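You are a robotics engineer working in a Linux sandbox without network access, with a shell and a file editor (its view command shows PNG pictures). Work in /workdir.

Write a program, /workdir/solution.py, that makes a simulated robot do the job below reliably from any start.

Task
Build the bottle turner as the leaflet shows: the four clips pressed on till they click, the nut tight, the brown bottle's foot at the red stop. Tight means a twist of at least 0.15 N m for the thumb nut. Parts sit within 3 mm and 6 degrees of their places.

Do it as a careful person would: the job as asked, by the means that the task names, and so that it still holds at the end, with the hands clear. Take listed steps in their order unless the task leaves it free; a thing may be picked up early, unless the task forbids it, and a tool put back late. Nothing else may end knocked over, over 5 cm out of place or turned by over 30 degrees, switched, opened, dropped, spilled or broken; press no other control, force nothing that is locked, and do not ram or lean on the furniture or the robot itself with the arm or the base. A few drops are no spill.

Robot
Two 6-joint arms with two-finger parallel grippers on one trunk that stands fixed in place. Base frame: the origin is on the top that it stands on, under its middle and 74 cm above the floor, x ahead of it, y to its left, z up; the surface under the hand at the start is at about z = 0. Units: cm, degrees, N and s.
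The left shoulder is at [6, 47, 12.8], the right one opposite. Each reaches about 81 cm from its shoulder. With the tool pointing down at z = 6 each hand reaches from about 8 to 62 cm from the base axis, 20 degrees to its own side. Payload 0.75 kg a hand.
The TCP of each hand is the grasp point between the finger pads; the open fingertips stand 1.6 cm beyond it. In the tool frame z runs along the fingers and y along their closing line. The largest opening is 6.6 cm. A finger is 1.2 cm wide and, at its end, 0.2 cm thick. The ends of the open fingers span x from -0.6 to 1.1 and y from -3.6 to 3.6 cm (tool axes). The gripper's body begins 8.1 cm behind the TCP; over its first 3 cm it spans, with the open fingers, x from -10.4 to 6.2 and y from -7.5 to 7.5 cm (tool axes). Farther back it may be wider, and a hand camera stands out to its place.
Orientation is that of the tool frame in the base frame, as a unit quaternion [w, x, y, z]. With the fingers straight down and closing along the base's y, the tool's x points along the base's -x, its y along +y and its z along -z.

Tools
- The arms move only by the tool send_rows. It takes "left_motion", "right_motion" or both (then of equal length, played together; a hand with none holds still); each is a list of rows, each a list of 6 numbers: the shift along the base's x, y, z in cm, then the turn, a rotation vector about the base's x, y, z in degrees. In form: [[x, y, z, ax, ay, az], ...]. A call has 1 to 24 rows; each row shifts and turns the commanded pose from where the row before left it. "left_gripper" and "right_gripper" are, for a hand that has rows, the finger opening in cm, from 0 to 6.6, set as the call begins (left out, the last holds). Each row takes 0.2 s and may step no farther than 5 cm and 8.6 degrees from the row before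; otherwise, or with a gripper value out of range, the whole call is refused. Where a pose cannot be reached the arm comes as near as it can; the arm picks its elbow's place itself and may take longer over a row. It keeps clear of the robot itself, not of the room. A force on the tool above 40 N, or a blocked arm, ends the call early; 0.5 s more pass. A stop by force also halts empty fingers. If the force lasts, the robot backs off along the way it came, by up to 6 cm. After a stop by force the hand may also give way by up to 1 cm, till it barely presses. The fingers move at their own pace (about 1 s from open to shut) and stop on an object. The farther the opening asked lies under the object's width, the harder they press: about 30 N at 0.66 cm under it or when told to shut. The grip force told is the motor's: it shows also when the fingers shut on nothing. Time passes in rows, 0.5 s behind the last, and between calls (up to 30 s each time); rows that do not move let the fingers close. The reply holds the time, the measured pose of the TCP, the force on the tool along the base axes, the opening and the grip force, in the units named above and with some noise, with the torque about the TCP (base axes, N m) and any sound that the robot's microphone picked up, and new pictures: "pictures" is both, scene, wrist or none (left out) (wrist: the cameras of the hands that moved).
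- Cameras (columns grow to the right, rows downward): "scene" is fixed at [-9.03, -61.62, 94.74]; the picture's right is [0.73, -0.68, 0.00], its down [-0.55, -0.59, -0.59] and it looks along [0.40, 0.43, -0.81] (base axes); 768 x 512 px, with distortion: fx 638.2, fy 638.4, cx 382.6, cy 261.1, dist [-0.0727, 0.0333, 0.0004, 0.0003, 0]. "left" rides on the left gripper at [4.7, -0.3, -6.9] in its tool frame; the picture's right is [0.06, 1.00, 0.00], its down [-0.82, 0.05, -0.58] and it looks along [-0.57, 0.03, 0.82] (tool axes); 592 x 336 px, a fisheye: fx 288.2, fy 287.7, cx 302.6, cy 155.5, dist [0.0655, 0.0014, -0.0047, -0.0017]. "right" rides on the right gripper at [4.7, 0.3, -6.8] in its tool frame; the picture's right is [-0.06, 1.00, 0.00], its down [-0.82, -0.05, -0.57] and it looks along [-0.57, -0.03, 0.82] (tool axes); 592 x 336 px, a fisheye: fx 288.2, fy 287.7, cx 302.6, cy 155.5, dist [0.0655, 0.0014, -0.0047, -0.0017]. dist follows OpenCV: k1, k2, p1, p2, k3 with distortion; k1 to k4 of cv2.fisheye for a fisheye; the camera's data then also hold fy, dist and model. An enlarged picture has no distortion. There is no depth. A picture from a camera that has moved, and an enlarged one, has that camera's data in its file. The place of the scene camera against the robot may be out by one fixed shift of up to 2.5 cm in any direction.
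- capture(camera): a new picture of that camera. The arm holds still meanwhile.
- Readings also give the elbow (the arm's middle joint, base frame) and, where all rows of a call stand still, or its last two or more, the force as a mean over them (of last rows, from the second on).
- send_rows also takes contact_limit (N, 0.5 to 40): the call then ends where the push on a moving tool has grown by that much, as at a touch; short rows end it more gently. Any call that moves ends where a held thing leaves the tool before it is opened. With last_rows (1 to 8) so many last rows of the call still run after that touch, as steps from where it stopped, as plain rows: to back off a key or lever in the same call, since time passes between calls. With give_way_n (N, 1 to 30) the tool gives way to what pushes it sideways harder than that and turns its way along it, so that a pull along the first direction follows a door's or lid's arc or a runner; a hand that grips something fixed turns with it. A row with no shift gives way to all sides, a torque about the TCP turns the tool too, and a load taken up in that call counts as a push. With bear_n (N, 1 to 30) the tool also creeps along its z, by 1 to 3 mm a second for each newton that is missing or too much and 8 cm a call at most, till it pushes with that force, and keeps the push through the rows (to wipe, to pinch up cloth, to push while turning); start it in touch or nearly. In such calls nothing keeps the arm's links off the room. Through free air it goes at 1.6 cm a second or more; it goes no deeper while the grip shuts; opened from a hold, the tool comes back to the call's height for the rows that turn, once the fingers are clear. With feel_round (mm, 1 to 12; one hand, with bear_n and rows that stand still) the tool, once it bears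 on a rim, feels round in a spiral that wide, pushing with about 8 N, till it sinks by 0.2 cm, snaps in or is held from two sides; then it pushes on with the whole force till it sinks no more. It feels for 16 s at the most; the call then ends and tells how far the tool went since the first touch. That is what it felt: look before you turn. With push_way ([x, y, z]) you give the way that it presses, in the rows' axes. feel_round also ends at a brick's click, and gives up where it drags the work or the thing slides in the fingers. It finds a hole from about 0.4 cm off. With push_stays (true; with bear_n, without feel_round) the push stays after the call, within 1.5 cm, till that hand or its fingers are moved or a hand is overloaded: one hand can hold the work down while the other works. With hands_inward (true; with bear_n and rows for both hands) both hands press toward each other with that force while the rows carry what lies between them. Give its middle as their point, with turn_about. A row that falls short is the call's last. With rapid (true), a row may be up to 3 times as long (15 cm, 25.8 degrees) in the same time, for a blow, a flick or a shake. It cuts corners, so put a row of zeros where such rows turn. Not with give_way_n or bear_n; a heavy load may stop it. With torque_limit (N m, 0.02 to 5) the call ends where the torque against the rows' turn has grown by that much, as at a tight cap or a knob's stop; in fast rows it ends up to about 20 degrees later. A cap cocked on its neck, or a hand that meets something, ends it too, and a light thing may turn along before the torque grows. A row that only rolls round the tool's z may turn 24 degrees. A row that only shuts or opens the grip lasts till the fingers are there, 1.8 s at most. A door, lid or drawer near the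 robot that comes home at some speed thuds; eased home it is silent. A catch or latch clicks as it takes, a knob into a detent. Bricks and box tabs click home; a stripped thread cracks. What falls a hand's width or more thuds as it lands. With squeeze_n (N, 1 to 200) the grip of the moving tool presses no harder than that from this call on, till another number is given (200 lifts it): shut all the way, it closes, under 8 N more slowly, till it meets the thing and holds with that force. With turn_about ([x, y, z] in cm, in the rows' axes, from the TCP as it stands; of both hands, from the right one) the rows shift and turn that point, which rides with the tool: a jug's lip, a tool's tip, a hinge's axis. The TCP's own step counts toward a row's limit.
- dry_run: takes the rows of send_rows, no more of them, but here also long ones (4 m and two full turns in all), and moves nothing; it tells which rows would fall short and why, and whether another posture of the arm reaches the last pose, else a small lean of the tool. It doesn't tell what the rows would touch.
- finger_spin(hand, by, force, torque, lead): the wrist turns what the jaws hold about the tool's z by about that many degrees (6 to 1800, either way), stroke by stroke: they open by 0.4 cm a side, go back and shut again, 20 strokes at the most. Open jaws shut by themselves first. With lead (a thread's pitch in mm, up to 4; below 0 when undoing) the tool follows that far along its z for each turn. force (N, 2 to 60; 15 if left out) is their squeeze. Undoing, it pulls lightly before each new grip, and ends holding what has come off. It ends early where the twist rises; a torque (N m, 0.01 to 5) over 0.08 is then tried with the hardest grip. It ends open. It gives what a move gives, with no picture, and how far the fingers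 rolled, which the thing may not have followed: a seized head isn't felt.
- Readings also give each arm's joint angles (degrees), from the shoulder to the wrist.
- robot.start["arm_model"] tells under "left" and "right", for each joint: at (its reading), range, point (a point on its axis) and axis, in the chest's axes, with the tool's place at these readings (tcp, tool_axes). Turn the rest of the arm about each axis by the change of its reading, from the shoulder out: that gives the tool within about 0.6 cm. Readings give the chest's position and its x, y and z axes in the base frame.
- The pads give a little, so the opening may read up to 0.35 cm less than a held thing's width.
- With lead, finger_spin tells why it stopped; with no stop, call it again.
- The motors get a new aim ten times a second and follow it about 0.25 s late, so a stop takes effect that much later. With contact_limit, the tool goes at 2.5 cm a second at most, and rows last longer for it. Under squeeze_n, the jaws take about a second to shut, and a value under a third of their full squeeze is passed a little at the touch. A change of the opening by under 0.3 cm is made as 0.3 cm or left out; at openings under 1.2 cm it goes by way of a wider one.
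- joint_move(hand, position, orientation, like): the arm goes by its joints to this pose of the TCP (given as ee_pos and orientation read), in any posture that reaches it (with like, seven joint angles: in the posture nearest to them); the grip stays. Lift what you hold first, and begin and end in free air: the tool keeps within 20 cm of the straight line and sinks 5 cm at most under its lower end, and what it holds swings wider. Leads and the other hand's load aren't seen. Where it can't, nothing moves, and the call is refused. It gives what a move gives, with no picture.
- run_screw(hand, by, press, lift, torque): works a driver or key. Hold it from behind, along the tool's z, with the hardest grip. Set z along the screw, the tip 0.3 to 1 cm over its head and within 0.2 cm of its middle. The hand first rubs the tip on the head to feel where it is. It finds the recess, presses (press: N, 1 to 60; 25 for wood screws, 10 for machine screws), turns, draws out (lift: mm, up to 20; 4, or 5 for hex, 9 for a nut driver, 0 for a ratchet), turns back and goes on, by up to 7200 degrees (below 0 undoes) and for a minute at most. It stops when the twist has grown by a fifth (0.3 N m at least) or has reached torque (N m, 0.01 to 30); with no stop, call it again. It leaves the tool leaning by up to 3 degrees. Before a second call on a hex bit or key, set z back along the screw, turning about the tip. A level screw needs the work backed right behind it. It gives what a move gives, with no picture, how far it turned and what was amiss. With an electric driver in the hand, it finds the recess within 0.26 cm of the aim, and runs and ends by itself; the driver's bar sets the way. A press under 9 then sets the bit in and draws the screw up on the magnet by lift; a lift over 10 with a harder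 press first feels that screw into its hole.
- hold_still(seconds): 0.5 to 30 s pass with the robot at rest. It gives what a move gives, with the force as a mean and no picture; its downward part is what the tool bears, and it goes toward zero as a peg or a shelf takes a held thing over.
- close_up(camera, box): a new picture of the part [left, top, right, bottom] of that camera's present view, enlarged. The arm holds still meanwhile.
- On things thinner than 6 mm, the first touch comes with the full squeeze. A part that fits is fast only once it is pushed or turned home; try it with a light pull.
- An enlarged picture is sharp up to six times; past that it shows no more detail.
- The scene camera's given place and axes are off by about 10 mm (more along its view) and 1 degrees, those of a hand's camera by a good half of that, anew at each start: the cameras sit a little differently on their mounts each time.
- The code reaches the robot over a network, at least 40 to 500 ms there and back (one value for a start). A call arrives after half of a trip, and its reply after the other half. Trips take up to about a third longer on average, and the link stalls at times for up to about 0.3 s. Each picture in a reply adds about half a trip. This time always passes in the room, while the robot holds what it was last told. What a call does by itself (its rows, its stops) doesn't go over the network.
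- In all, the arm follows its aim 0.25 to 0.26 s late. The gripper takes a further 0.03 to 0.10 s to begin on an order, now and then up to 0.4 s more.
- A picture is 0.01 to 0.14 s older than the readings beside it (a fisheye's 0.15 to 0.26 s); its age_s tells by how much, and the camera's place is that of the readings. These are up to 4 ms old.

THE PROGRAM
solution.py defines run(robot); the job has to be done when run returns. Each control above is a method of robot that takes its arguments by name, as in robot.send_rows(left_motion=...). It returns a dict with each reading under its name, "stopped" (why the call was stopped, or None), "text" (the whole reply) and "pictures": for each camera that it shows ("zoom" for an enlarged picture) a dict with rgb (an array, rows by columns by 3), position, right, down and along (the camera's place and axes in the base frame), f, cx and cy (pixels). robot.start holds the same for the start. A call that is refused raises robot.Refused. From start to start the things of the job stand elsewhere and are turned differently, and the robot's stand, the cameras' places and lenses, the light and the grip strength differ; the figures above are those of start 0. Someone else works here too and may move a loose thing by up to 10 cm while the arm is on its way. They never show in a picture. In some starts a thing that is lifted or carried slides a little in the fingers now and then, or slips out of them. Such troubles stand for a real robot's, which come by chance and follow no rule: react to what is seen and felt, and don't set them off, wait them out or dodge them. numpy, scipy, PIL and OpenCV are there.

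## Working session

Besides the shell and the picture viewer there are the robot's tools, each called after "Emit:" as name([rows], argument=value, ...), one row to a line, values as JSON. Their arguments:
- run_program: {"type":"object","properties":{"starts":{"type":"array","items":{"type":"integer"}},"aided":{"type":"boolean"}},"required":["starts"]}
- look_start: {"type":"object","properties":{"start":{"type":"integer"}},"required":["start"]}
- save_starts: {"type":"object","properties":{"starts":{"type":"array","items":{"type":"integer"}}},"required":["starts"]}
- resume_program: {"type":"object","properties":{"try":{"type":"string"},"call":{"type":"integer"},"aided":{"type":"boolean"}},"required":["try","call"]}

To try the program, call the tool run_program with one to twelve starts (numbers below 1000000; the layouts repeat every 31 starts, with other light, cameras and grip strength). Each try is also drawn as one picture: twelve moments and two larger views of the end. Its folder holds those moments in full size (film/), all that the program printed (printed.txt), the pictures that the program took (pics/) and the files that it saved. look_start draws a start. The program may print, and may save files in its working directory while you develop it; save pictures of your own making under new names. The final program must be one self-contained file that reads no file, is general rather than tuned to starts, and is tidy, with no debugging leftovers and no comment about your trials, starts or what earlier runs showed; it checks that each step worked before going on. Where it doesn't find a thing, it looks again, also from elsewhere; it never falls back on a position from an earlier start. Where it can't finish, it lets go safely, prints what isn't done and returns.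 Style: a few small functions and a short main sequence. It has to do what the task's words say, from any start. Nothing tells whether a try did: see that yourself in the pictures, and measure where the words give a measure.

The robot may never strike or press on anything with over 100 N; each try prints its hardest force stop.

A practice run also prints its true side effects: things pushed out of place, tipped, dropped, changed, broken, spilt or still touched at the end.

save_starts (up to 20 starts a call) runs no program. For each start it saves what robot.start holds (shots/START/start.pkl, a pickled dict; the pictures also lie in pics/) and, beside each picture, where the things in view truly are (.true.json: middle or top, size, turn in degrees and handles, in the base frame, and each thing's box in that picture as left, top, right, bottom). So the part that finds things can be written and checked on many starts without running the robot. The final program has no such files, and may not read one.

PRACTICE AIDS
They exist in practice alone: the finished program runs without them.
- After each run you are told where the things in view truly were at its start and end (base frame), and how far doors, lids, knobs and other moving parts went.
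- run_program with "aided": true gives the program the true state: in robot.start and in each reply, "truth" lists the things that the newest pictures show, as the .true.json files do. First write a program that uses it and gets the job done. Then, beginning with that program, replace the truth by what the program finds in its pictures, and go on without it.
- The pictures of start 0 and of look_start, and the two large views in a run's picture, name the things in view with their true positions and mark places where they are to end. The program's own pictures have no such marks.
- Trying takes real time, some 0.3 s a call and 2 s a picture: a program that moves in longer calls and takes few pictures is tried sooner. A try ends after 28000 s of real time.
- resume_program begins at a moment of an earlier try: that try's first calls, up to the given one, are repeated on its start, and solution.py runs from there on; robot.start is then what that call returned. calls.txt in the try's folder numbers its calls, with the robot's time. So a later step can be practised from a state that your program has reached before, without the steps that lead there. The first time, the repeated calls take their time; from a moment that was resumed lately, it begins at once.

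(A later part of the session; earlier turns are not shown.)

```bash
cd /workdir; wc -l src/*.py; ls runs | tail -30
```

```text
  167 src/a_geometry.py
  201 src/b_vision.py
   94 src/c_parts.py
  132 src/d_arm.py
   33 src/e_find.py
  121 src/f_hand.py
  139 src/g_bench.py
  156 src/h_survey.py
  337 src/i_work.py
   60 src/j_main.py
 1440 total
030_start3
031_start12
032_start2
032_start22
032_start25
032_start4
032_start5
032_start9
033_start4
034_start22
035_start22
036_start25
036_start4
036_start42
036_start5
036_start52
036_start9
037_start52
038_start62
038_start70
038_start72
038_start74
038_start76
038_start77
038_start79
038_start80
038_start82
038_start84
038_start86
038_start88
```

```bash
cd /workdir; cat src/a_geometry.py src/b_vision.py src/c_parts.py
```

```text
from collections import namedtuple
from functools import lru_cache
from itertools import islice, product

import cv2
import numpy as np
from scipy.optimize import least_squares
from scipy.spatial.transform import Rotation

# ---------------------------------------------------------------- geometry (cm, degrees)


def unit(v):
    v = np.asarray(v, float)
    return v / np.maximum(np.linalg.norm(v, axis=-1, keepdims=True), 1e-12)


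def frame(shift=(0, 0, 0), turn=(0, 0, 0)):
    pose = np.eye(4)
    pose[:3, :3] = cv2.Rodrigues(np.radians(np.asarray(turn, float)))[0]
    pose[:3, 3] = shift
    return pose


def about_y(angle):
    return frame(turn=(0, angle, 0))


def about_z(angle):
    return frame(turn=(0, 0, angle))


ALONG_X = about_y(90)


def from_axes(axes, origin):
    u, _, v = np.linalg.svd(np.transpose(axes))
    pose = frame(origin)
    pose[:3, :3] = u @ v
    return pose


def inv(pose):
    back = np.eye(4)
    back[:3, :3] = pose[:3, :3].T
    back[:3, 3] = -pose[:3, :3].T @ pose[:3, 3]
    return back


def apply(pose, points):
    return np.asarray(points, float) @ pose[:3, :3].T + pose[:3, 3]


def gap(a, b):
    """The shift and turn, in the outer axes, that take pose a to pose b."""
    turn = Rotation.from_matrix(b[:3, :3] @ a[:3, :3].T).as_rotvec(degrees=True)
    return np.r_[b[:3, 3] - a[:3, 3], turn]


def moved(pose, shift=(0, 0, 0), turn=(0, 0, 0)):
    """The pose shifted, and turned about its own origin, in the outer axes."""
    new = frame(turn=turn) @ pose
    new[:3, 3] = pose[:3, 3] + shift
    return new


def heading_of(pose):
    return np.degrees(np.arctan2(pose[1, 0] - pose[0, 1], pose[0, 0] + pose[1, 1]))


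def carry(pose, pivot):
    """The matrix that takes a small shift and turn of the frame pivot into the axes of pose."""
    link = inv(pose) @ pivot
    matrix = np.kron(np.eye(2), link[:3, :3])
    matrix[:3, 3:] = np.radians(np.cross(link[:3, 3], link[:3, :3].T).T)
    return matrix


def spread(pose, pivot, shift, turn):
    """Covariance, in the axes of pose, of errors that are given in the frame pivot."""
    root = carry(pose, pivot) * np.r_[np.broadcast_to(shift, 3), np.broadcast_to(turn, 3)]
    return root @ root.T


def rect(width, depth, z, x=0, y=0, radius=0):
    angles = np.linspace(0, np.pi / 2, 5 if radius else 1)
    return np.array([[x + a * (width / 2 - radius) + radius * np.cos(t),
                      y + b * (depth / 2 - radius) + radius * np.sin(t), z]
                     for k, (a, b) in enumerate([(1, 1), (-1, 1), (-1, -1), (1, -1)])
                     for t in angles + k * np.pi / 2])


def box(colour, low, high):
    (x, y, _), (width, depth, _) = np.add(low, high) / 2, np.subtract(high, low)
    return loft(colour, [rect(width, depth, z, x, y) for z in (low[2], high[2])])


def circle(diameter, z, x=0, y=0):
    t = np.arange(32) * np.pi / 16
    return np.c_[x + diameter / 2 * np.cos(t), y + diameter / 2 * np.sin(t), np.full(32, z)]


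def loft(colour, rings, pose=np.eye(4)):
    """A stack of convex rings as (colour, edges, solids); an edge is two ends and two face normals."""
    ring = apply(pose, rings)
    ahead = np.roll(ring, -1, 1)
    side = unit(np.cross(ahead[1:] - ring[:-1], ring[1:] - ahead[:-1]))
    axis = np.tile(unit(np.cross(ring[0], ahead[0]).sum(0)), (1, ring.shape[1], 1))
    faces = np.concatenate([-axis, side, axis])
    around = np.stack([ring, ahead, faces[:-1], faces[1:]], 2)
    along = np.stack([ring[:-1], ring[1:], side, np.roll(side, 1, 1)], 2)
    solids = []
    for k, normals in enumerate(side):
        normals = np.r_[normals, axis[0, :1], -axis[0, :1]]
        solids.append((normals, (normals @ np.r_[ring[k], ring[k + 1]].T).max(1)))
    return colour, np.r_[around.reshape(-1, 4, 3), along.reshape(-1, 4, 3)], solids


def turned(colour, profile, pose=np.eye(4)):
    return loft(colour, [circle(diameter, z) for diameter, z in profile], pose)


def rim(colour, ring, hole=True):
    """The border of an upward face, with the colour outside it (a hole) or inside it."""
    ahead = np.roll(ring, -1, 0)
    up = np.tile([0.0, 0.0, 1.0], (len(ring), 1))
    away = unit(np.cross(up, ahead - ring)) * (1 if hole else -1)
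    return colour, np.stack([ring, ahead, up, away], 1), []


def band(colour, diameter, x, way):
    """The border of a painted band round the x axis; way points off the paint."""
    ring = apply(ALONG_X, circle(diameter, x))
    return colour, np.stack([ring, np.roll(ring, -1, 0), unit(ring * [0, 1, 1]), np.tile([way, 0, 0], (32, 1))], 1), []


class Shape:
    """Convex solids, and points along their edges."""

    def __init__(self, step, *pieces):
        self.solids = [solid for piece in pieces for solid in piece[2]]
        edges = np.concatenate([piece[1] for piece in pieces])
        owner = np.concatenate([np.full(len(piece[1]), k) for k, piece in enumerate(pieces)])
        length = np.linalg.norm(edges[:, 1] - edges[:, 0], axis=1)
        count = np.maximum(np.round(length / step), 1).astype(int)
        part = np.concatenate([(np.arange(n) + 0.5) / n for n in count])
        start, end, one, two = np.repeat(edges, count, 0).transpose(1, 0, 2)
        owner = np.repeat(owner, count)
        points = start + part[:, None] * (end - start)
        is_rim = np.array([not piece[2] for piece in pieces])[owner]
        keep = is_rim | (self.distance(points + 0.01 * one) > 1e-4) & (self.distance(points + 0.01 * two) > 1e-4)
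        self.points, self.way, self.one, self.two = points[keep], unit(end - start)[keep], one[keep], two[keep]
        self.is_rim = is_rim[keep]
        self.length = np.repeat(length / count, count)[keep]
        self.colour = np.array([piece[0] for piece in pieces])[owner[keep]]
        self.low, self.high = points.min(0), points.max(0)

    def distance(self, points):
        return np.min([(points @ normals.T - limits).max(1) for normals, limits in self.solids], 0)

    def hides(self, eye, points, grow):
        hidden = np.zeros(len(points), bool)
        for normals, limits in self.solids:
            rate = (points - eye) @ normals.T
            at = (limits + grow - normals @ eye) / np.where(rate == 0, 1e-12, rate)
            hidden |= np.where(rate < 0, at, 0).max(1, initial=0) < np.where(rate >= 0, at, 1).min(1, initial=1)
        return hidden


# ---------------------------------------------------------------- fitting shapes to pictures


def ramp(x, low, high):
    return np.clip((x - low) / (high - low), 0, 1)


TABLE = (4, 64), (-62, 62)  # the stretch of x and y that is searched

# How much a pixel looks like each material, from a = log red/green, b = log blue/green, v = log green.
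COLOURS = {
    "green": lambda a, b, v: ramp(a, -0.03, -0.22) * ramp(b, 0.15, 0) * ramp(v, 5.45, 5.3),
    "orange": lambda a, b, v: ramp(a, 0.15, 0.45) * ramp(b, -0.25, -0.45),
    "red": lambda a, b, v: ramp(a, 0.5, 0.85) * ramp(b, -0.65, -0.45),
    "brown": lambda a, b, v: ramp(a + 0.25 * b, 0.15, 0.35),
    "glass": lambda a, b, v: 0.8 * ramp(a, 0.05, 0.45) + 0.7 * ramp(v, 5.2, 4.3),
    "blue": lambda a, b, v: ramp(b, 0.1, 0.3),
    "lit blue": lambda a, b, v: 2 * v + ramp(b, 0.1, 0.3),
    "yellow": lambda a, b, v: ramp(b + 0.8 * a, -0.35, -0.7),
    "wood": lambda a, b, v: ramp(b, -0.1, -0.3) * ramp(a, -0.25, -0.15) * ramp(v, 3.8, 4.4),
    "lit wood": lambda a, b, v: 2.5 * v + 1.5 * ramp(b, -0.05, -0.25),
    "black": lambda a, b, v: ramp(v, 5.1, 4.3) * ramp(np.hypot(a - 0.05, b + 0.05), 0.6, 0.2),
    "white": lambda a, b, v: 4 * cv2.dilate(v, np.ones((3, 3))),
    "grey": lambda a, b, v: ramp(a - b, 0.2, 0.1),
    "paper": lambda a, b, v: 4 * v + 2 * b,
}


def sample(image, pixels):
    flat = pixels.reshape(len(pixels), -1, 2).astype(np.float32)
    values = cv2.remap(image, flat, None, cv2.INTER_LINEAR, borderMode=cv2.BORDER_REPLICATE)
    return values.reshape(pixels.shape[:-1] + image.shape[2:])


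class Picture:
    """An enlarged (pinhole) picture, its camera's pose and its colour cast."""

    def __init__(self, data, pose, cast):
        self.image = cv2.GaussianBlur(np.asarray(data["rgb"], np.float32), (0, 0), 0.7)
        self.focal, self.centre, self.pose = data["f"], np.array([data["cx"], data["cy"]]), pose
        red, green, blue = cv2.split(np.log(self.image + 6))
        self.tints = red - green - np.float32(cast[0]), blue - green - np.float32(cast[1]), green
        self.maps, self.data, self.cast = {}, data, cast

    def likeness(self, colour, blur=0):
        if (colour, blur) not in self.maps:
            self.maps[colour, blur] = (cv2.GaussianBlur(self.likeness(colour), (0, 0), blur) if blur
                                       else COLOURS[colour](*self.tints).astype(np.float32))
        return self.maps[colour, blur]

    def project(self, points):
        local = apply(inv(self.pose), points)
        return local[..., :2] / np.maximum(local[..., 2:], 1e-3) * self.focal + self.centre

    def shows(self, points, covers=()):
        """Which points lie in the picture and behind none of the (shape, pose) covers."""
        pixels = self.project(points)
        seen = (pixels > 4).all(1) & (pixels < np.array(self.image.shape[1::-1]) - 5).all(1)
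        for shape, pose in covers:
            eye = apply(inv(pose), self.pose[:3, 3])
            seen[seen] = ~shape.hides(eye, apply(inv(pose), points[seen]), 0.08)
        return seen


class Outline:
    """A shape's visible edges: pixels, outward normals, and how the pixels follow the pose."""

    def __init__(self, picture, shape, pose, covers):
        eye = apply(inv(pose), picture.pose[:3, 3])
        sight = unit(eye - shape.points)
        one, two = (shape.one * sight).sum(1), (shape.two * sight).sum(1)
        crease = (np.minimum(one, two) > 0.1) & ((shape.one * shape.two).sum(1) < 0.9)
        i = np.flatnonzero(np.where(shape.is_rim, one > 0.1, (one * two < 0) | crease) & (shape.colour != ""))
        i = i[~shape.hides(eye, shape.points[i], -0.01)]
        shown = picture.shows(apply(pose, shape.points[i]), covers)
        self.whole, i = shown.sum() / max(len(i), 1), i[shown]
        outward = shape.two[i] + shape.one[i] * ~shape.is_rim[i, None]
        backed = shape.hides(eye, 30 * (shape.points[i] + 0.03 * outward - eye) + eye, -0.01)
        self.colour = np.where(~shape.is_rim[i] & (crease[i] | backed), "any", shape.colour[i])
        self.index, self.points, self.border = i, shape.points[i], self.colour != "any"
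        self.pixels = picture.project(apply(pose, self.points))
        self.motion = np.stack([picture.project(apply(pose @ frame(d[:3], d[3:]), self.points)) - self.pixels
                                for d in np.eye(6) * 1e-3], -1) * 1e3
        along = (self.motion[..., :3] * shape.way[i, None]).sum(-1)
        self.normal = unit(along[:, ::-1] * [1, -1])
        self.normal *= np.sign(np.einsum("ni,nij,nj->n", self.normal, self.motion[..., :3], outward))[:, None]
        self.slope = np.einsum("ni,nij->nj", self.normal, self.motion)
        self.length = np.minimum(np.linalg.norm(along, axis=1) * shape.length[i], 12)

    def contrast(self, picture, pixels, width, blur=0):
        """The fall of the material's likeness across the outline, at pixels (points by trials by 2)."""
        fall = np.zeros(pixels.shape[:2])
        for colour in set(self.colour[self.border]):
            k, image = self.colour == colour, picture.likeness(colour, blur)
            step = width * self.normal[k, None]
            fall[k] = sample(image, pixels[k] - step) - sample(image, pixels[k] + step)
        return np.clip(fall, -1, 1)

    def offsets(self, picture, reach):
        """How far the picture's edges lie from the outline, and how clear they are (over 0.5: of the right colour)."""
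        steps = np.arange(-reach - 2, reach + 3)
        line = self.pixels[:, None] + steps[:, None] * self.normal[:, None]
        beside = 1.3 * self.normal[:, None, ::-1] * [1, -1]
        rgb = sum(sample(picture.image, line + k * beside) for k in (-1, 0, 1)) / 3
        steep = np.linalg.norm(rgb[:, 2:] - rgb[:, :-2], axis=2)
        peak = (steep[:, 1:-1] >= steep[:, 2:]) & (steep[:, 1:-1] >= steep[:, :-2])
        clear = peak * ramp(steep[:, 1:-1], 3, 9) * (0.5 + 0.5 * ramp(self.contrast(picture, line[:, 2:-2], 2.5), 0.08, 0.35))
        best = (clear * (1 + steep[:, 1:-1] / 300) * np.exp(-(steps[2:-2] / reach) ** 2)).argmax(1)
        rows = np.arange(len(best))
        before, at, after = (steep[rows, best + k] for k in range(3))
        fine = 0.5 * (before - after) / np.minimum(before - 2 * at + after, -1e-6)
        return steps[best + 2] + fine.clip(-1, 1), clear[rows, best]


def likely_steps(picture, outline, cov):
    """A few pose changes within cov that put the outline on its material's borders."""
    random = np.random.default_rng(0)
    root = np.linalg.cholesky(cov)
    motion, length = outline.motion @ root, outline.length * outline.border
    loose = np.sqrt((np.square(outline.slope @ root)).sum(1).mean())
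    widest = max(2, np.linalg.norm(outline.pixels.std(0)) / 4)
    trials, jitter = np.zeros((1, 6)), 1.3
    while jitter * loose > 1.5 or len(trials) == 1:
        trials = np.r_[trials, trials[random.integers(len(trials), size=700)] + jitter * random.normal(size=(700, 6))]
        width = 2 ** round(np.log2(np.clip(jitter * loose / 3, 2, min(widest, 16))))
        pixels = outline.pixels[:, None] + (motion @ trials.T).transpose(0, 2, 1)
        score = length @ outline.contrast(picture, pixels, width, width / 2) / length.sum()
        trials = trials[np.argsort(0.004 * (trials ** 2).sum(1) - score)[:20]]
        jitter *= 0.55
    return trials[[0, 4, 19]] @ root.T


class Fit:
    """A shape's pose in a picture; share is how much of its border was found, score counts all its edges."""

    def __init__(self, picture, shape, guess, cov, covers, step, reaches):
        self.pose, self.cov = guess @ frame(step[:3], step[3:]), cov
        self.share = self.score = self.seen = self.whole = 0.0
        prior = np.linalg.inv(cov)
        for reach in reaches:
            outline = Outline(picture, shape, self.pose, covers)
            if outline.border.sum() < 8:
                return
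            offset, clear = outline.offsets(picture, reach)
            drift = gap(np.eye(4), inv(guess) @ self.pose)
            weight = clear ** 2 * outline.length / max(outline.length @ outline.border, 100) * 80
            step = np.zeros(6)
            for scale in np.maximum(reach * np.array([0.7, 0.35, 0.2, 0.1]), 0.6):
                pull = outline.slope.T * weight / (1 + ((offset - outline.slope @ step) / scale) ** 2)
                self.cov = np.linalg.inv(prior + pull @ outline.slope)
                step = self.cov @ (pull @ offset - prior @ drift)
            self.pose = self.pose @ frame(step[:3], step[3:])
        miss = abs(offset - outline.slope @ step)
        self.seen, self.whole = outline.length @ outline.border, outline.whole
        self.share = (ramp(clear, 0.5, 1) * (miss < 1.5)) @ outline.length / self.seen
        edges = (np.sqrt(clear) / (1 + miss ** 2)) @ outline.length / outline.length.sum()
        self.score = 0.35 * self.share + 0.65 * edges - 0.0015 * drift @ prior @ drift

    def doubt(self, place):
        """How uncertain this place on the shape is left, sideways."""
        sideways = carry(place, np.eye(4))[:2]
        return np.sqrt(np.linalg.eigvalsh(sideways @ self.cov @ sideways.T)[-1])


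def fit(picture, shape, guess, cov, covers=()):
    """The best fit of the shape near the guessed pose."""
    outline = Outline(picture, shape, guess, covers)
    starts = [(np.zeros(6), (3, 3, 2))]
    if outline.border.sum() >= 8:
        starts += zip(likely_steps(picture, outline, cov), [(4, 3, 3, 2), (8, 5, 3, 2), (6, 4, 3, 2)])
    return max((Fit(picture, shape, guess, cov, covers, *start) for start in starts), key=lambda found: found.score)


def places(picture, colour, size, heights, covers, count):
    """Likely (x, y, heading) of a patch of this colour and size on level planes, the best first."""
    cell = 0.25 if max(size) < 6 or colour == "white" else 0.5
    xs, ys = np.arange(*TABLE[0], cell), np.arange(*TABLE[1], cell)
    image, plan = picture.likeness(colour), 0
    if colour == "white":
        image = ramp(image - picture.likeness(colour, 4), 0.03, 0.3)
    for height in heights:
        plane = np.stack(np.meshgrid(xs, ys, [height], indexing="ij"), -1)[:, :, 0]
        seen = picture.shows(plane[::4, ::4].reshape(-1, 3), covers).reshape(-1, len(ys[::4]))
        plan += sample(image, picture.project(plane)).clip(0, 1) * cv2.resize(np.float32(seen), plane.shape[1::-1]) / len(heights)
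    reach = int((np.hypot(*size) / 2 + 1.5) / cell)
    offsets = np.stack(np.meshgrid(*[np.arange(-reach, reach + 1) * cell] * 2, [0], indexing="ij"), -1)[:, :, 0]
    headings = range(0, 180, 10) if max(size) > 4 else [0]
    scores = []
    for heading in headings:
        out = (abs(apply(about_z(-heading), offsets)[..., :2]) - np.array(size) / 2).max(-1)
        inside = (out <= 0) & ((out > -0.4) | (colour != "white"))
        around = (out > 0.5) & (out < 1.5) | (out < -1) & (colour == "white")
        scores.append(cv2.filter2D(plan, -1, inside / inside.sum() - 0.7 * around / around.sum()))
    score, found = np.max(scores, 0), []
    while len(found) < count and score.max() > 0.15:
        i, j = np.unravel_index(score.argmax(), score.shape)
        found.append((xs[i], ys[j], headings[np.argmax([s[i, j] for s in scores])]))
        score[np.linalg.norm(plane[..., :2] - found[-1][:2], axis=2) < max(2.2, max(size) / 5)] = 0
    return found


# ---------------------------------------------------------------- the hand and the parts


def fingers(width):
    pieces = []
    for way in (1, -1):
        sections = [(-8, -2.7, 2.6, 0.9, 3.0), (-5.5, -2.8, 3.0, 0.7, 2.9), (-3, -1.86, 1.69, 0.45, 2.16),
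                    (1.55, -0.21, 0.78, 0, 0.165)]
        rings = [rect(x1 - x0, y1 - y0, z, (x0 + x1) / 2, way * (width + y0 + y1) / 2) for z, x0, x1, y0, y1 in sections]
        pieces += [loft("", rings[:3]), loft("black", rings[2:])]
    return pieces


class Kind:
    """A kind of thing: its shape and colour, how it lies ready, and how it is gripped.

    symmetry is the turn about z that leaves it as it was; each grip is a point, a heading and a width,
    and spare grips only serve to move it on the table;
    depth is how far it goes down into its seat, on a slant along its x or through the entry poses,
    under at most that push, and till it is no higher than floor;
    play is its shift and turn there; anchor is the height at which it bears the next part;
    support is what it lies ready on.
    """

    def __init__(self, name, *pieces, step=0.15, colour="", rest=0, symmetry=180, grips=(), spare_grips=(), depth=1.2,
                 slant=0, entry=(), push=16, floor=-0.5, play=(0.04, 1), anchor=0, support=()):
        self.name, self.shape, self.colour, self.rests = name, Shape(step, *pieces), colour, [at(rest)]
        self.symmetry, self.grips, self.spare_grips = symmetry, list(grips), list(spare_grips)
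        self.depth, self.slant, self.entry, self.push, self.floor = depth, slant, entry, push, floor
        self.play, self.anchor = play, anchor
        self.turns = [about_z(turn) for turn in range(0, 360, symmetry)]
        self.support = support and Kind("support", *support, step=2)


def at(z, turn=(0, 0, 0)):
    return frame((0, 0, z), turn)


BLOCK_HOLES = [(3.4, 0.6), (3.4, -4.6), (-13.4, 0.6), (-13.4, -4.6)]
STAND = [turned("", [(7, -0.5), (7, 2)])]
BASE = Kind("base",
            loft("", [rect(32, 16, z, radius=0.8) for z in (0, 2.4)]),
            loft("", [rect(4.2, 3.8, z, 7.8, 5.5, 0.3) for z in (2.4, 4.6)]),
            rim("lit wood", rect(32, 16, 2.4, radius=0.8), hole=False),
            rim("lit wood", rect(4.2, 3.8, 4.6, 7.8, 5.5, 0.3), hole=False),
            *(rim("lit wood", ring) for ring in [rect(1.46, 2.26, 2.4, x, y) for x, y in BLOCK_HOLES] + [
                circle(1.48, 2.4, -11, -2), rect(9.12, 5.72, 2.4, 10, -2), rect(2.26, 1.86, 4.6, 7.8, 5.5)]),
            step=0.25, colour="wood", symmetry=360)
PEG = Kind("stop peg", turned("any", [(1.4, 0), (1.4, 5.8)]), turned("red", [(1.8, 5.8), (1.8, 8.25), (1.5, 8.4)]),
           colour="red", rest=0.5, symmetry=20, grips=[((0, 0, 6.7), 0, 1.8)], support=STAND)
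BLOCK = Kind("bearing block", loft("green", [rect(1.3, 2.1, 0), rect(1.4, 2.2, 0.05), rect(1.4, 2.2, 3.8)]),
             *(loft("green", [rect(1.4, 0.665, z, 0, way * 0.7675) for z in (3.8, 4.79)] + [rect(1.4, 0.41, 5, 0, way * 0.8)])
               for way in (1, -1)),
             colour="green", grips=[((0, 0, 3), 0, 2.2), ((0, 0, 3), 90, 1.4)], anchor=4.2)
ROLLER = Kind("roller", turned("black", [(2.65, -7.6), (2.8, -7.52), (2.8, 7.52), (2.65, 7.6)], ALONG_X),
              turned("any", [(0.8, -9.1), (0.8, 9.1)], ALONG_X),
              step=0.3, colour="black", rest=2.3, grips=[((0, 0, -0.45), 0, 2.8)], depth=2.2,
              support=[box("", (-10.5, -5, -2.3), (10.5, 5, -1.6)), box("", (7.8, -5, -1.6), (9.1, 5, 0.5)),
                       box("", (-9.1, -5, -1.6), (-7.8, 5, 0.5))])
CLIP = Kind("clip", loft("orange", [rect(1.4, 2.9, 1.1), rect(1.4, 2.9, 1.35), rect(1.3, 2.8, 1.4)]),
            box("orange", (-0.7, 1.12, 0), (0.7, 1.45, 1.1)), box("orange", (-0.7, -1.45, 0), (0.7, -1.12, 1.1)),
            colour="orange", grips=[((0, 0, 0.8), 0, 2.9)], depth=1.1, push=4, floor=0.15,
            spare_grips=[((0, y, 0.85), 90 + skew, 1.4) for y in (-0.75, 0.75) for skew in (0, 18, -18, 34, -34)]
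            + [((0, 0, 0.85), skew, 2.9) for skew in (12, -12)])
POST = Kind("hopper post", box("brown", (-1.1, -0.9, 0), (1.1, 0.9, 11.6)),
            loft("any", [rect(1.2, 1.2, 11.6), rect(1.2, 1.2, 12.55), rect(0.9, 0.9, 12.7)]),
            turned("any", [(0.6, 12.7), (0.6, 13.28), (0.48, 13.4)]),
            colour="brown", rest=0.5, grips=[((0, 0, 8.5), 0, 1.8), ((0, 0, 8.5), 90, 2.2)], depth=3.4,
            anchor=12.2, support=STAND)
PAN = Kind("catch pan", loft("", [rect(9, 5.6, z, radius=0.43) for z in (0, 3)]),
           rim("white", rect(9, 5.6, 3, radius=0.43), hole=False), rim("white", rect(8.44, 5.04, 3, radius=0.2)),
           colour="white", grips=[((0, 0, 2.1), 0, 5.6)],
           entry=[frame((-0.3, -0.25, 2.1), (-4, 5, 0)), frame((-0.3, -0.25, 1.42), (-4, 5, 0)), frame((-0.3, 0.22, 1.35), (-4, 5, 0)),
                  frame((-0.3, 0.15, 1), (0, 5, 0)), frame((0.25, 0.1, 1), (0, 5, 0)), frame((0.2, 0.05, 0.6))])
BOTTLE = Kind("bottle",
              turned("glass", [(4.8, -10), (5.8, -9.35), (5.8, 0.65), (5.5, 1.3), (2.9, 3.6), (2.5, 8.6), (2.6, 10)], ALONG_X),
              band("blue", 5.55, 1.2, -1), band("blue", 4.05, 2.54, 1),
              step=0.3, colour="glass", rest=3.7, symmetry=360, grips=[((-2, 0, -0.5), turn, 5.8) for turn in (0, 180)],
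              depth=3.7, slant=0.2, push=4, floor=0.15, support=[box("", (-11.5, -4, -3.7), (1, 4, -2.8))])
ARM = Kind("hopper arm", loft("blue", [rect(3, 10.7, z, 0, -3.85, 0.6) for z in (-0.6, 0.6)]),
           rim("lit blue", rect(1.3, 1.3, 0.6)), rim("lit blue", circle(1.95, 0.6, 0, -7.5)),
           colour="blue", rest=0.6, symmetry=360, grips=[((0, -0.5, 0.15), turn, 3) for turn in (90, 270)],
           spare_grips=[((0, y, 0.15), turn, 3) for y in (-4, -7) for turn in (90, 270)], depth=2, play=(0.15, (5, 1, 3)))
NUT = Kind("thumb nut", turned("yellow", [(2.55, 0), (2.52, 1.35)]), turned("", [(1.36, 1.35), (1.36, 1.74), (0.7, 1.87)]),
           rim("any", circle(1.36, 1.7)),
           colour="yellow", symmetry=20, grips=[((0, 0, 0.95), 0, 2.5)], depth=0.2, push=4)
HOPPER = Kind("hopper", turned("", [(1.8, 0), (1.8, 2.6)]), turned("yellow", [(2.8, 2.6), (5, 4.8), (5, 6.4)]),
              colour="yellow", rest=0.5, symmetry=20, grips=[((0, 0, 5.3), 0, 5)], depth=2, push=4, support=STAND)
LEAFLET = Kind("leaflet", loft("paper", [rect(0.2, 42.2, z) for z in (0, 30.3)], about_y(30)), step=0.5)
EASEL = Kind("easel", loft("", [rect(20, 45, 0, 8.8), rect(3, 45, 27.5, 16)]), step=3)
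PEDESTAL = Kind("pedestal", turned("", [(20.8, 0), (23, 3), (23, 6), (21.4, 10), (15, 12), (12, 18)]), step=5)
POLE = Kind("pole", turned("", [(10, 0), (10, 60)]), step=20)
```

```bash
cd /workdir; cat src/d_arm.py src/e_find.py src/f_hand.py
```

```text
# ---------------------------------------------------------------- the arms


GIVE = np.array([0.8, 0.24, 0.23, 1.4, 1.5, 3])  # how many degrees each joint gives under 1 N m
PAD = np.array([0.28, 0, 1.1])  # the point near the fingertips that grips


class Setback(Exception):
    """Something went wrong that a new look and a new try may mend."""


def pointing(place, heading=0, lean=0):
    """A tool pose that points down, then leans its wrist back from the heading, toward its camera."""
    return frame(place) @ about_z(heading) @ about_y(180 - lean)


def drag(joints):
    """By how many degrees each joint sags under its command, and by how many friction holds it back."""
    _, upper, elbow, twist, bend, _ = np.radians(joints)
    fore = upper + elbow
    weight = 0.92 * np.sin(upper) + 0.6 * np.sin(fore)
    sag = [0, 1.3 * weight, 0.37 * np.sin(fore), -0.5 * np.sin(twist) * np.sin(bend) * np.sin(fore),
           0.6 * (np.cos(twist) * np.cos(bend) * np.sin(fore) + np.sin(bend) * np.cos(fore)), 0]
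    return np.array(sag), np.array([0.18, 0.5 + 0.55 * abs(weight), 0.45, 0.2, 0.2, 0.2])


class Arm:
    """One arm's kinematics, and moves that allow for the friction and sag of its joints."""

    def __init__(self, robot, side):
        self.robot, self.side = robot, side
        model = robot.start["arm_model"][side]
        chain = np.array([model["point"][k] for k in (1, 3, 5)] + [model["tcp"]])
        self.shoulder = chain[0] + robot.start["chest position"]
        self.links = np.linalg.norm(np.diff(chain, axis=0), axis=1)
        self.heard = ""
        self.note(robot.start)
        self.limits = np.delete(model["range"], 2, 0).T
        self.limits[:, 1:3] += self.joints[1:3] - np.array(model["at"])[[1, 3]]
        self.command, self.command_known = moved(self.reading, (0, 0, 1)), False
        self.lag = np.zeros((6, 2))  # what drag() misses: a part that is steady and one that goes with the direction
        self.doubt = np.tile(np.diag([0.15, 0.1]) ** 2, (6, 1, 1))

    def forward(self, joints):
        """The poses of the elbow, the wrist and the tool."""
        waist, shoulder, elbow, twist, bend, roll = joints
        upper, fore, hand = (frame((0, 0, length)) for length in self.links)
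        at_elbow = frame(self.shoulder) @ about_z(waist) @ about_y(shoulder) @ upper @ about_y(elbow)
        return at_elbow, at_elbow @ fore, at_elbow @ fore @ about_z(twist) @ about_y(bend) @ about_z(roll) @ hand

    def inverse(self, pose):
        """Joint angles for a tool pose; beyond its reach the arm is left straight."""
        upper, fore, hand = self.links
        wrist = pose[:3, 3] - hand * pose[:3, 2] - self.shoulder
        elbow = np.arccos(np.clip((wrist @ wrist - upper ** 2 - fore ** 2) / (2 * upper * fore), -1, 1))
        shoulder = (np.arctan2(np.hypot(*wrist[:2]), wrist[2])
                    - np.arctan2(fore * np.sin(elbow), upper + fore * np.cos(elbow)))
        waist, shoulder, elbow = np.degrees([np.arctan2(wrist[1], wrist[0]), shoulder, elbow])
        rest = (about_z(waist) @ about_y(shoulder + elbow)).T @ pose
        return np.r_[waist, shoulder, elbow, np.degrees([np.arctan2(rest[1, 2], rest[0, 2]),
                                                         np.arccos(np.clip(rest[2, 2], -1, 1)),
                                                         np.arctan2(rest[2, 1], -rest[2, 0])])]

    def note(self, reply):
        self.reply = reply
        self.reading = frame(reply[self.side + "_ee_pos"])
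        self.reading[:3, :3] = Rotation.from_quat(np.roll(reply[self.side + "_orientation"], -1)).as_matrix()
        self.joints = self.inverse(self.reading)
        self.width = reply[self.side + "_gripper_width"]
        self.listen(reply)

    def listen(self, reply):
        self.heard += " ".join(line for line in reply["text"].splitlines() if "heard" in line)

    def slack(self):
        """The command that holds the arm where it is."""
        return self.forward(self.joints - drag(self.joints)[0])[2]

    def yielding(self, joints, push):
        """How far the joints give when the fingertips bear down with this force."""
        heights = [apply(self.forward(joints + step)[2], PAD)[2] for step in np.eye(7, 6) * 0.01]
        return GIVE * push * np.degrees(heights[6] - np.array(heights[:6]))

    def send(self, rows, width=None, **options):
        if width is not None:
            options[self.side + "_gripper"] = float(width)
        for first in range(0, len(rows), 24):
            motion = np.round(rows[first:first + 24], 3).tolist()
            self.note(self.robot.send_rows(**{self.side + "_motion": motion}, **options))
            for row in motion:
                self.command = moved(self.command, row[:3], row[3:])
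            if self.reply["stopped"]:
                self.command, self.command_known = self.slack(), False
                return

    def pin_command(self):
        """In free air, make the commanded pose a known one again."""
        pose = self.slack()
        orientation = np.roll(Rotation.from_matrix(pose[:3, :3]).as_quat(), 1)
        self.note(self.robot.joint_move(hand=self.side, position=pose[:3, 3].tolist(), orientation=orientation.tolist(),
                                        like=self.reply[self.side + "_joint angles"]))
        self.command, self.command_known = pose, True

    def follow(self, path, free=True, push=0, **options):
        """Go through joint angles, each commanded ahead by the lag expected for its direction; end with a short push down."""
        aims, rows, command, last, way = [], [], self.command, self.joints, np.zeros(6)
        travel = abs(path[-1] - self.joints).max()
        self.lag[:, 0] *= 0.6 if travel > 20 else 1
        for joints in path:
            way, last = np.where(abs(joints - last) > 0.04, np.sign(joints - last), way), joints
            sag, friction = drag(joints)
            aims.append(joints - sag + self.lag[:, 0] + way * (friction + self.lag[:, 1]))
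        if push:
            aims[-1:] = aims[-1] + np.outer([1, 1, 1, 1, 0.5], self.yielding(last, push))
        for aim in aims:
            step = gap(command, self.forward(aim)[2])
            count = int(max(np.linalg.norm(step[:3]) / 4.9, np.linalg.norm(step[3:]) / 8.5)) + 1
            rows += [step / count] * count
            command = moved(command, step[:3], step[3:])
        self.send(rows, **options)
        self.doubt += np.diag([0.08 + 0.003 * min(travel, 30), 0.01]) ** 2
        if free and self.command_known and not self.reply["stopped"]:
            self.learn(way, (last - self.joints).clip(-1, 1))

    def learn(self, way, short):
        for k in np.flatnonzero(way):
            mix = np.array([1, way[k]])
            gain = self.doubt[k] @ mix / (mix @ self.doubt[k] @ mix + 0.1 ** 2)
            self.lag[k] = (self.lag[k] + gain * short[k]).clip(-0.8, 0.8)
            self.doubt[k] -= np.outer(gain, mix @ self.doubt[k])


# ---------------------------------------------------------------- finding things


def colour_cast(data):
    """The camera's tint on the grey table: the commonest tint that is near grey."""
    red, green, blue = cv2.split(np.log(cv2.GaussianBlur(np.asarray(data["rgb"], np.float32), (0, 0), 2) + 6))
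    tints = np.dstack([red - green, blue - green])[:len(green) // 2][green[:len(green) // 2] > 4.3]
    cast = np.median(tints[tints[:, 0] - tints[:, 1] < np.percentile(tints[:, 0] - tints[:, 1], 60)], 0)
    for _ in range(3):
        cast = np.median(tints[np.linalg.norm(tints - cast, axis=1) < 0.08], 0)
    return cast


def candidates(picture, kind, covers, blur, count, riders=()):
    """Fits of the kind at the likely places of a picture; blur is the doubt in the camera's pose, riders sit on the thing."""
    for rest in kind.rests:
        points = apply(rest, kind.shape.points[np.isin(kind.shape.colour, [kind.colour, "lit " + kind.colour])])
        low, high = np.percentile(points, [1, 99], axis=0)
        size, middle = high - low, (high + low) / 2
        heights = middle[2] + (np.linspace(-0.25, 0.4, 4) * size[2] if size[2] > 2 * max(size[:2]) else np.zeros(1))
        for x, y, heading in places(picture, kind.colour, size[:2], heights, covers, count):
            step, doubt = (180, 4) if max(size[:2]) > 4 else (45, 14)
            guesses = [frame((x, y, 0)) @ about_z(heading + turn) @ frame(-middle * [1, 1, 0]) @ rest
                       for turn in range(0, kind.symmetry, step)]
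            fits = []
            for guess in guesses:
                cov = spread(guess, frame(guess[:3, 3]), (0.5, 0.5, 0.1), (0.1, 0.1, doubt))
                own = [(kind.support.shape, guess)] if kind.support and rest is kind.rests[0] else []
                own += [(rider.kind.shape, guess @ rider.seat) for rider in riders]
                fits.append(fit(picture, kind.shape, guess, cov + spread(guess, picture.pose, 0.2 * blur, blur), covers + own))
            yield max(fits, key=lambda found: found.score)


# ---------------------------------------------------------------- the hands and their cameras


WIDE, NEAR = [60, 0, 540, 336], [110, 0, 490, 336]  # parts of a hand camera's view
OPEN = 6.6
BODY = np.concatenate([np.stack(np.meshgrid(*(np.linspace(a, b, int((b - a) / 2.2) + 2) for a, b in spans)), -1).reshape(-1, 3)
                       for spans in [((-3.2, 3.2), (-8, 8), (-11.5, -7.6)), ((2.5, 6.7), (-1.7, 1.7), (-10.5, -7.4)),
                                     ((-13.5, -4), (-3.1, 3.1), (-15, -7.6)), ((-4.5, 4.5), (-3.5, 3.5), (-22, -13))]])
ELBOW = circle(14, 0)[::4]


@lru_cache(None)
def finger_shape(width, step=0.1):
    return Shape(step, *fingers(width))


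def camera_pose(data):
    return from_axes([data["right"], data["down"], data["along"]], data["position"])


class Hand(Arm):
    """An arm with its gripper and camera; its poses are corrected by the joints' offsets."""

    def __init__(self, robot, side):
        super().__init__(robot, side)
        self.sign = 1 if side == "left" else -1
        self.offsets = np.zeros(6)
        self.told_mount = self.mount = inv(self.reading) @ camera_pose(robot.start["pictures"][side])
        self.cast = self.load = self.hold = self.held_width = None

    @property
    def pose(self):
        return self.forward(self.joints + self.offsets)[2]

    def solve(self, pose):
        return self.inverse(pose) - self.offsets

    def send(self, rows, **options):
        super().send(rows, **options)
        if self.load and self.width < self.held_width - 1:
            thing, self.load = self.load, None
            print("LOST", thing.kind.name, (self.pose @ self.hold)[:3, 3], self.reply["stopped"], self.heard)
            thing.pose = self.pose @ self.hold
            thing.lose()
            raise Setback(f"the {thing.kind.name} slipped out of the fingers")

    def strain(self, joints):
        """A cost that grows near the joints' limits and the arm's singular postures."""
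        low, high = np.maximum(self.limits[0], [-175, -175, 14, -175, 8, -175]), self.limits[1]
        room = np.minimum(joints - low, high - joints)
        return np.inf if room.min() < 2 else np.sum(np.clip(1 - room / [25, 15, 30, 25, 25, 25], 0, 1) ** 2) + (joints[5] / 400) ** 2

    def points(self, joints, width):
        """Points on the hand, under the forearm and round the elbow."""
        elbow, wrist, tool = self.forward(joints + self.offsets)
        forearm = np.linspace(elbow[:3, 3], wrist[:3, 3], 12) - [0, 0, 4]
        return np.r_[apply(tool, np.r_[finger_shape(round(width, 1), 0.7).points, BODY]), forearm, elbow[:3, 3] + ELBOW]

    def look(self, pose=None):
        """A wide picture, or a narrower one if this pose lies well within it and no big load fills it."""
        near = (pose is not None and unit((inv(self.pose @ self.mount) @ pose)[:3, 3])[2] > 0.88
                and not (self.load and self.width > 4))
        reply = self.robot.close_up(camera=self.side, box=NEAR if near else WIDE)
        self.listen(reply)
        data = reply["pictures"]["zoom"]
        self.joints = self.inverse(camera_pose(data) @ inv(self.told_mount))
        if self.cast is None:
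            self.cast = colour_cast(data)
            self.find_mount(Picture(data, self.mount, self.cast))
        picture = Picture(data, self.pose @ self.mount, self.cast)
        picture.fingers = [(finger_shape(round(self.width, 1)), self.pose)]
        if self.load:
            picture.fingers.append((self.load.kind.shape, self.sight_load(picture)))
        return picture

    def find_mount(self, picture):
        """Measure where the camera sits against the open fingers."""
        cov = spread(np.eye(4), self.mount, (0.35, 0.35, 0.5), 0.6)
        found = max((fit(picture, finger_shape(OPEN), frame(self.mount[:3, 2] * depth), cov)
                     for depth in (-1.8, -0.9, 0, 0.9, 1.8)), key=lambda each: each.score)
        found = fit(picture, finger_shape(OPEN), found.pose, cov)
        if found.share > 0.7:
            self.mount = inv(found.pose) @ self.mount

    def sight_load(self, picture):
        """Measure how the load sits in the fingers; it may have slid down or turned."""
        def attempt(drop, shift, turn):
            guess = moved(self.pose @ self.hold, (0, 0, -drop))
            cov = spread(guess, self.pose @ frame(PAD), (shift, 0.08, shift), (1, turn, 1.5))
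            return fit(picture, self.load.kind.shape, guess, cov, picture.fingers)

        found = attempt(0, 0.15, 2)
        drops = (0.3, 1.1, 1.9, 2.7) if self.load.kind.shape.high[2] > 4 else (0.3,)
        slid = max((attempt(drop, 0.4, 8) for drop in drops), key=lambda each: each.score)
        print("held %.2f %.2f %d" % (found.score, slid.score, found.seen), gap(self.hold, inv(self.pose) @ found.pose), gap(found.pose, slid.pose) if slid.score > found.score + 0.03 else "")
        self.load.pose = (slid if slid.score > found.score + 0.07 else found).pose
        self.hold = inv(self.pose) @ self.load.pose
        return self.load.pose

    def grip(self, width):
        self.send(np.zeros((2, 6)), squeeze_n=200, width=width)

    def glide(self, pose, step=1.0, **options):
        """Go to a pose in a straight line."""
        start, way = self.pose, gap(self.pose, pose)
        count = int(max(np.linalg.norm(way[:3]) / step, np.linalg.norm(way[3:]) / 4)) + 1
        parts = np.minimum(np.arange(1, count + 2) / count, 1)
        self.follow([self.solve(moved(start, part * way[:3], part * way[3:])) for part in parts], **options)

    def settle(self, pose, within, point=PAD, upright=0.6):
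        """Go to a pose, and correct it till this point of the tool stands at its place; upright weighs the height."""
        for k in range(4):
            miss = apply(pose, point) - apply(self.pose, point)
            if np.linalg.norm(miss * [1, 1, upright]) < within and abs(gap(self.pose, pose)[3:]).max() < 1:
                break
            self.glide(pose)
            if self.reply["stopped"] or k > 0 and np.linalg.norm(gap(self.pose, pose)[:3]) > 0.8:
                raise Setback("the hand was held up on its way")
        print("  settle", k, apply(pose, point) - apply(self.pose, point))
```

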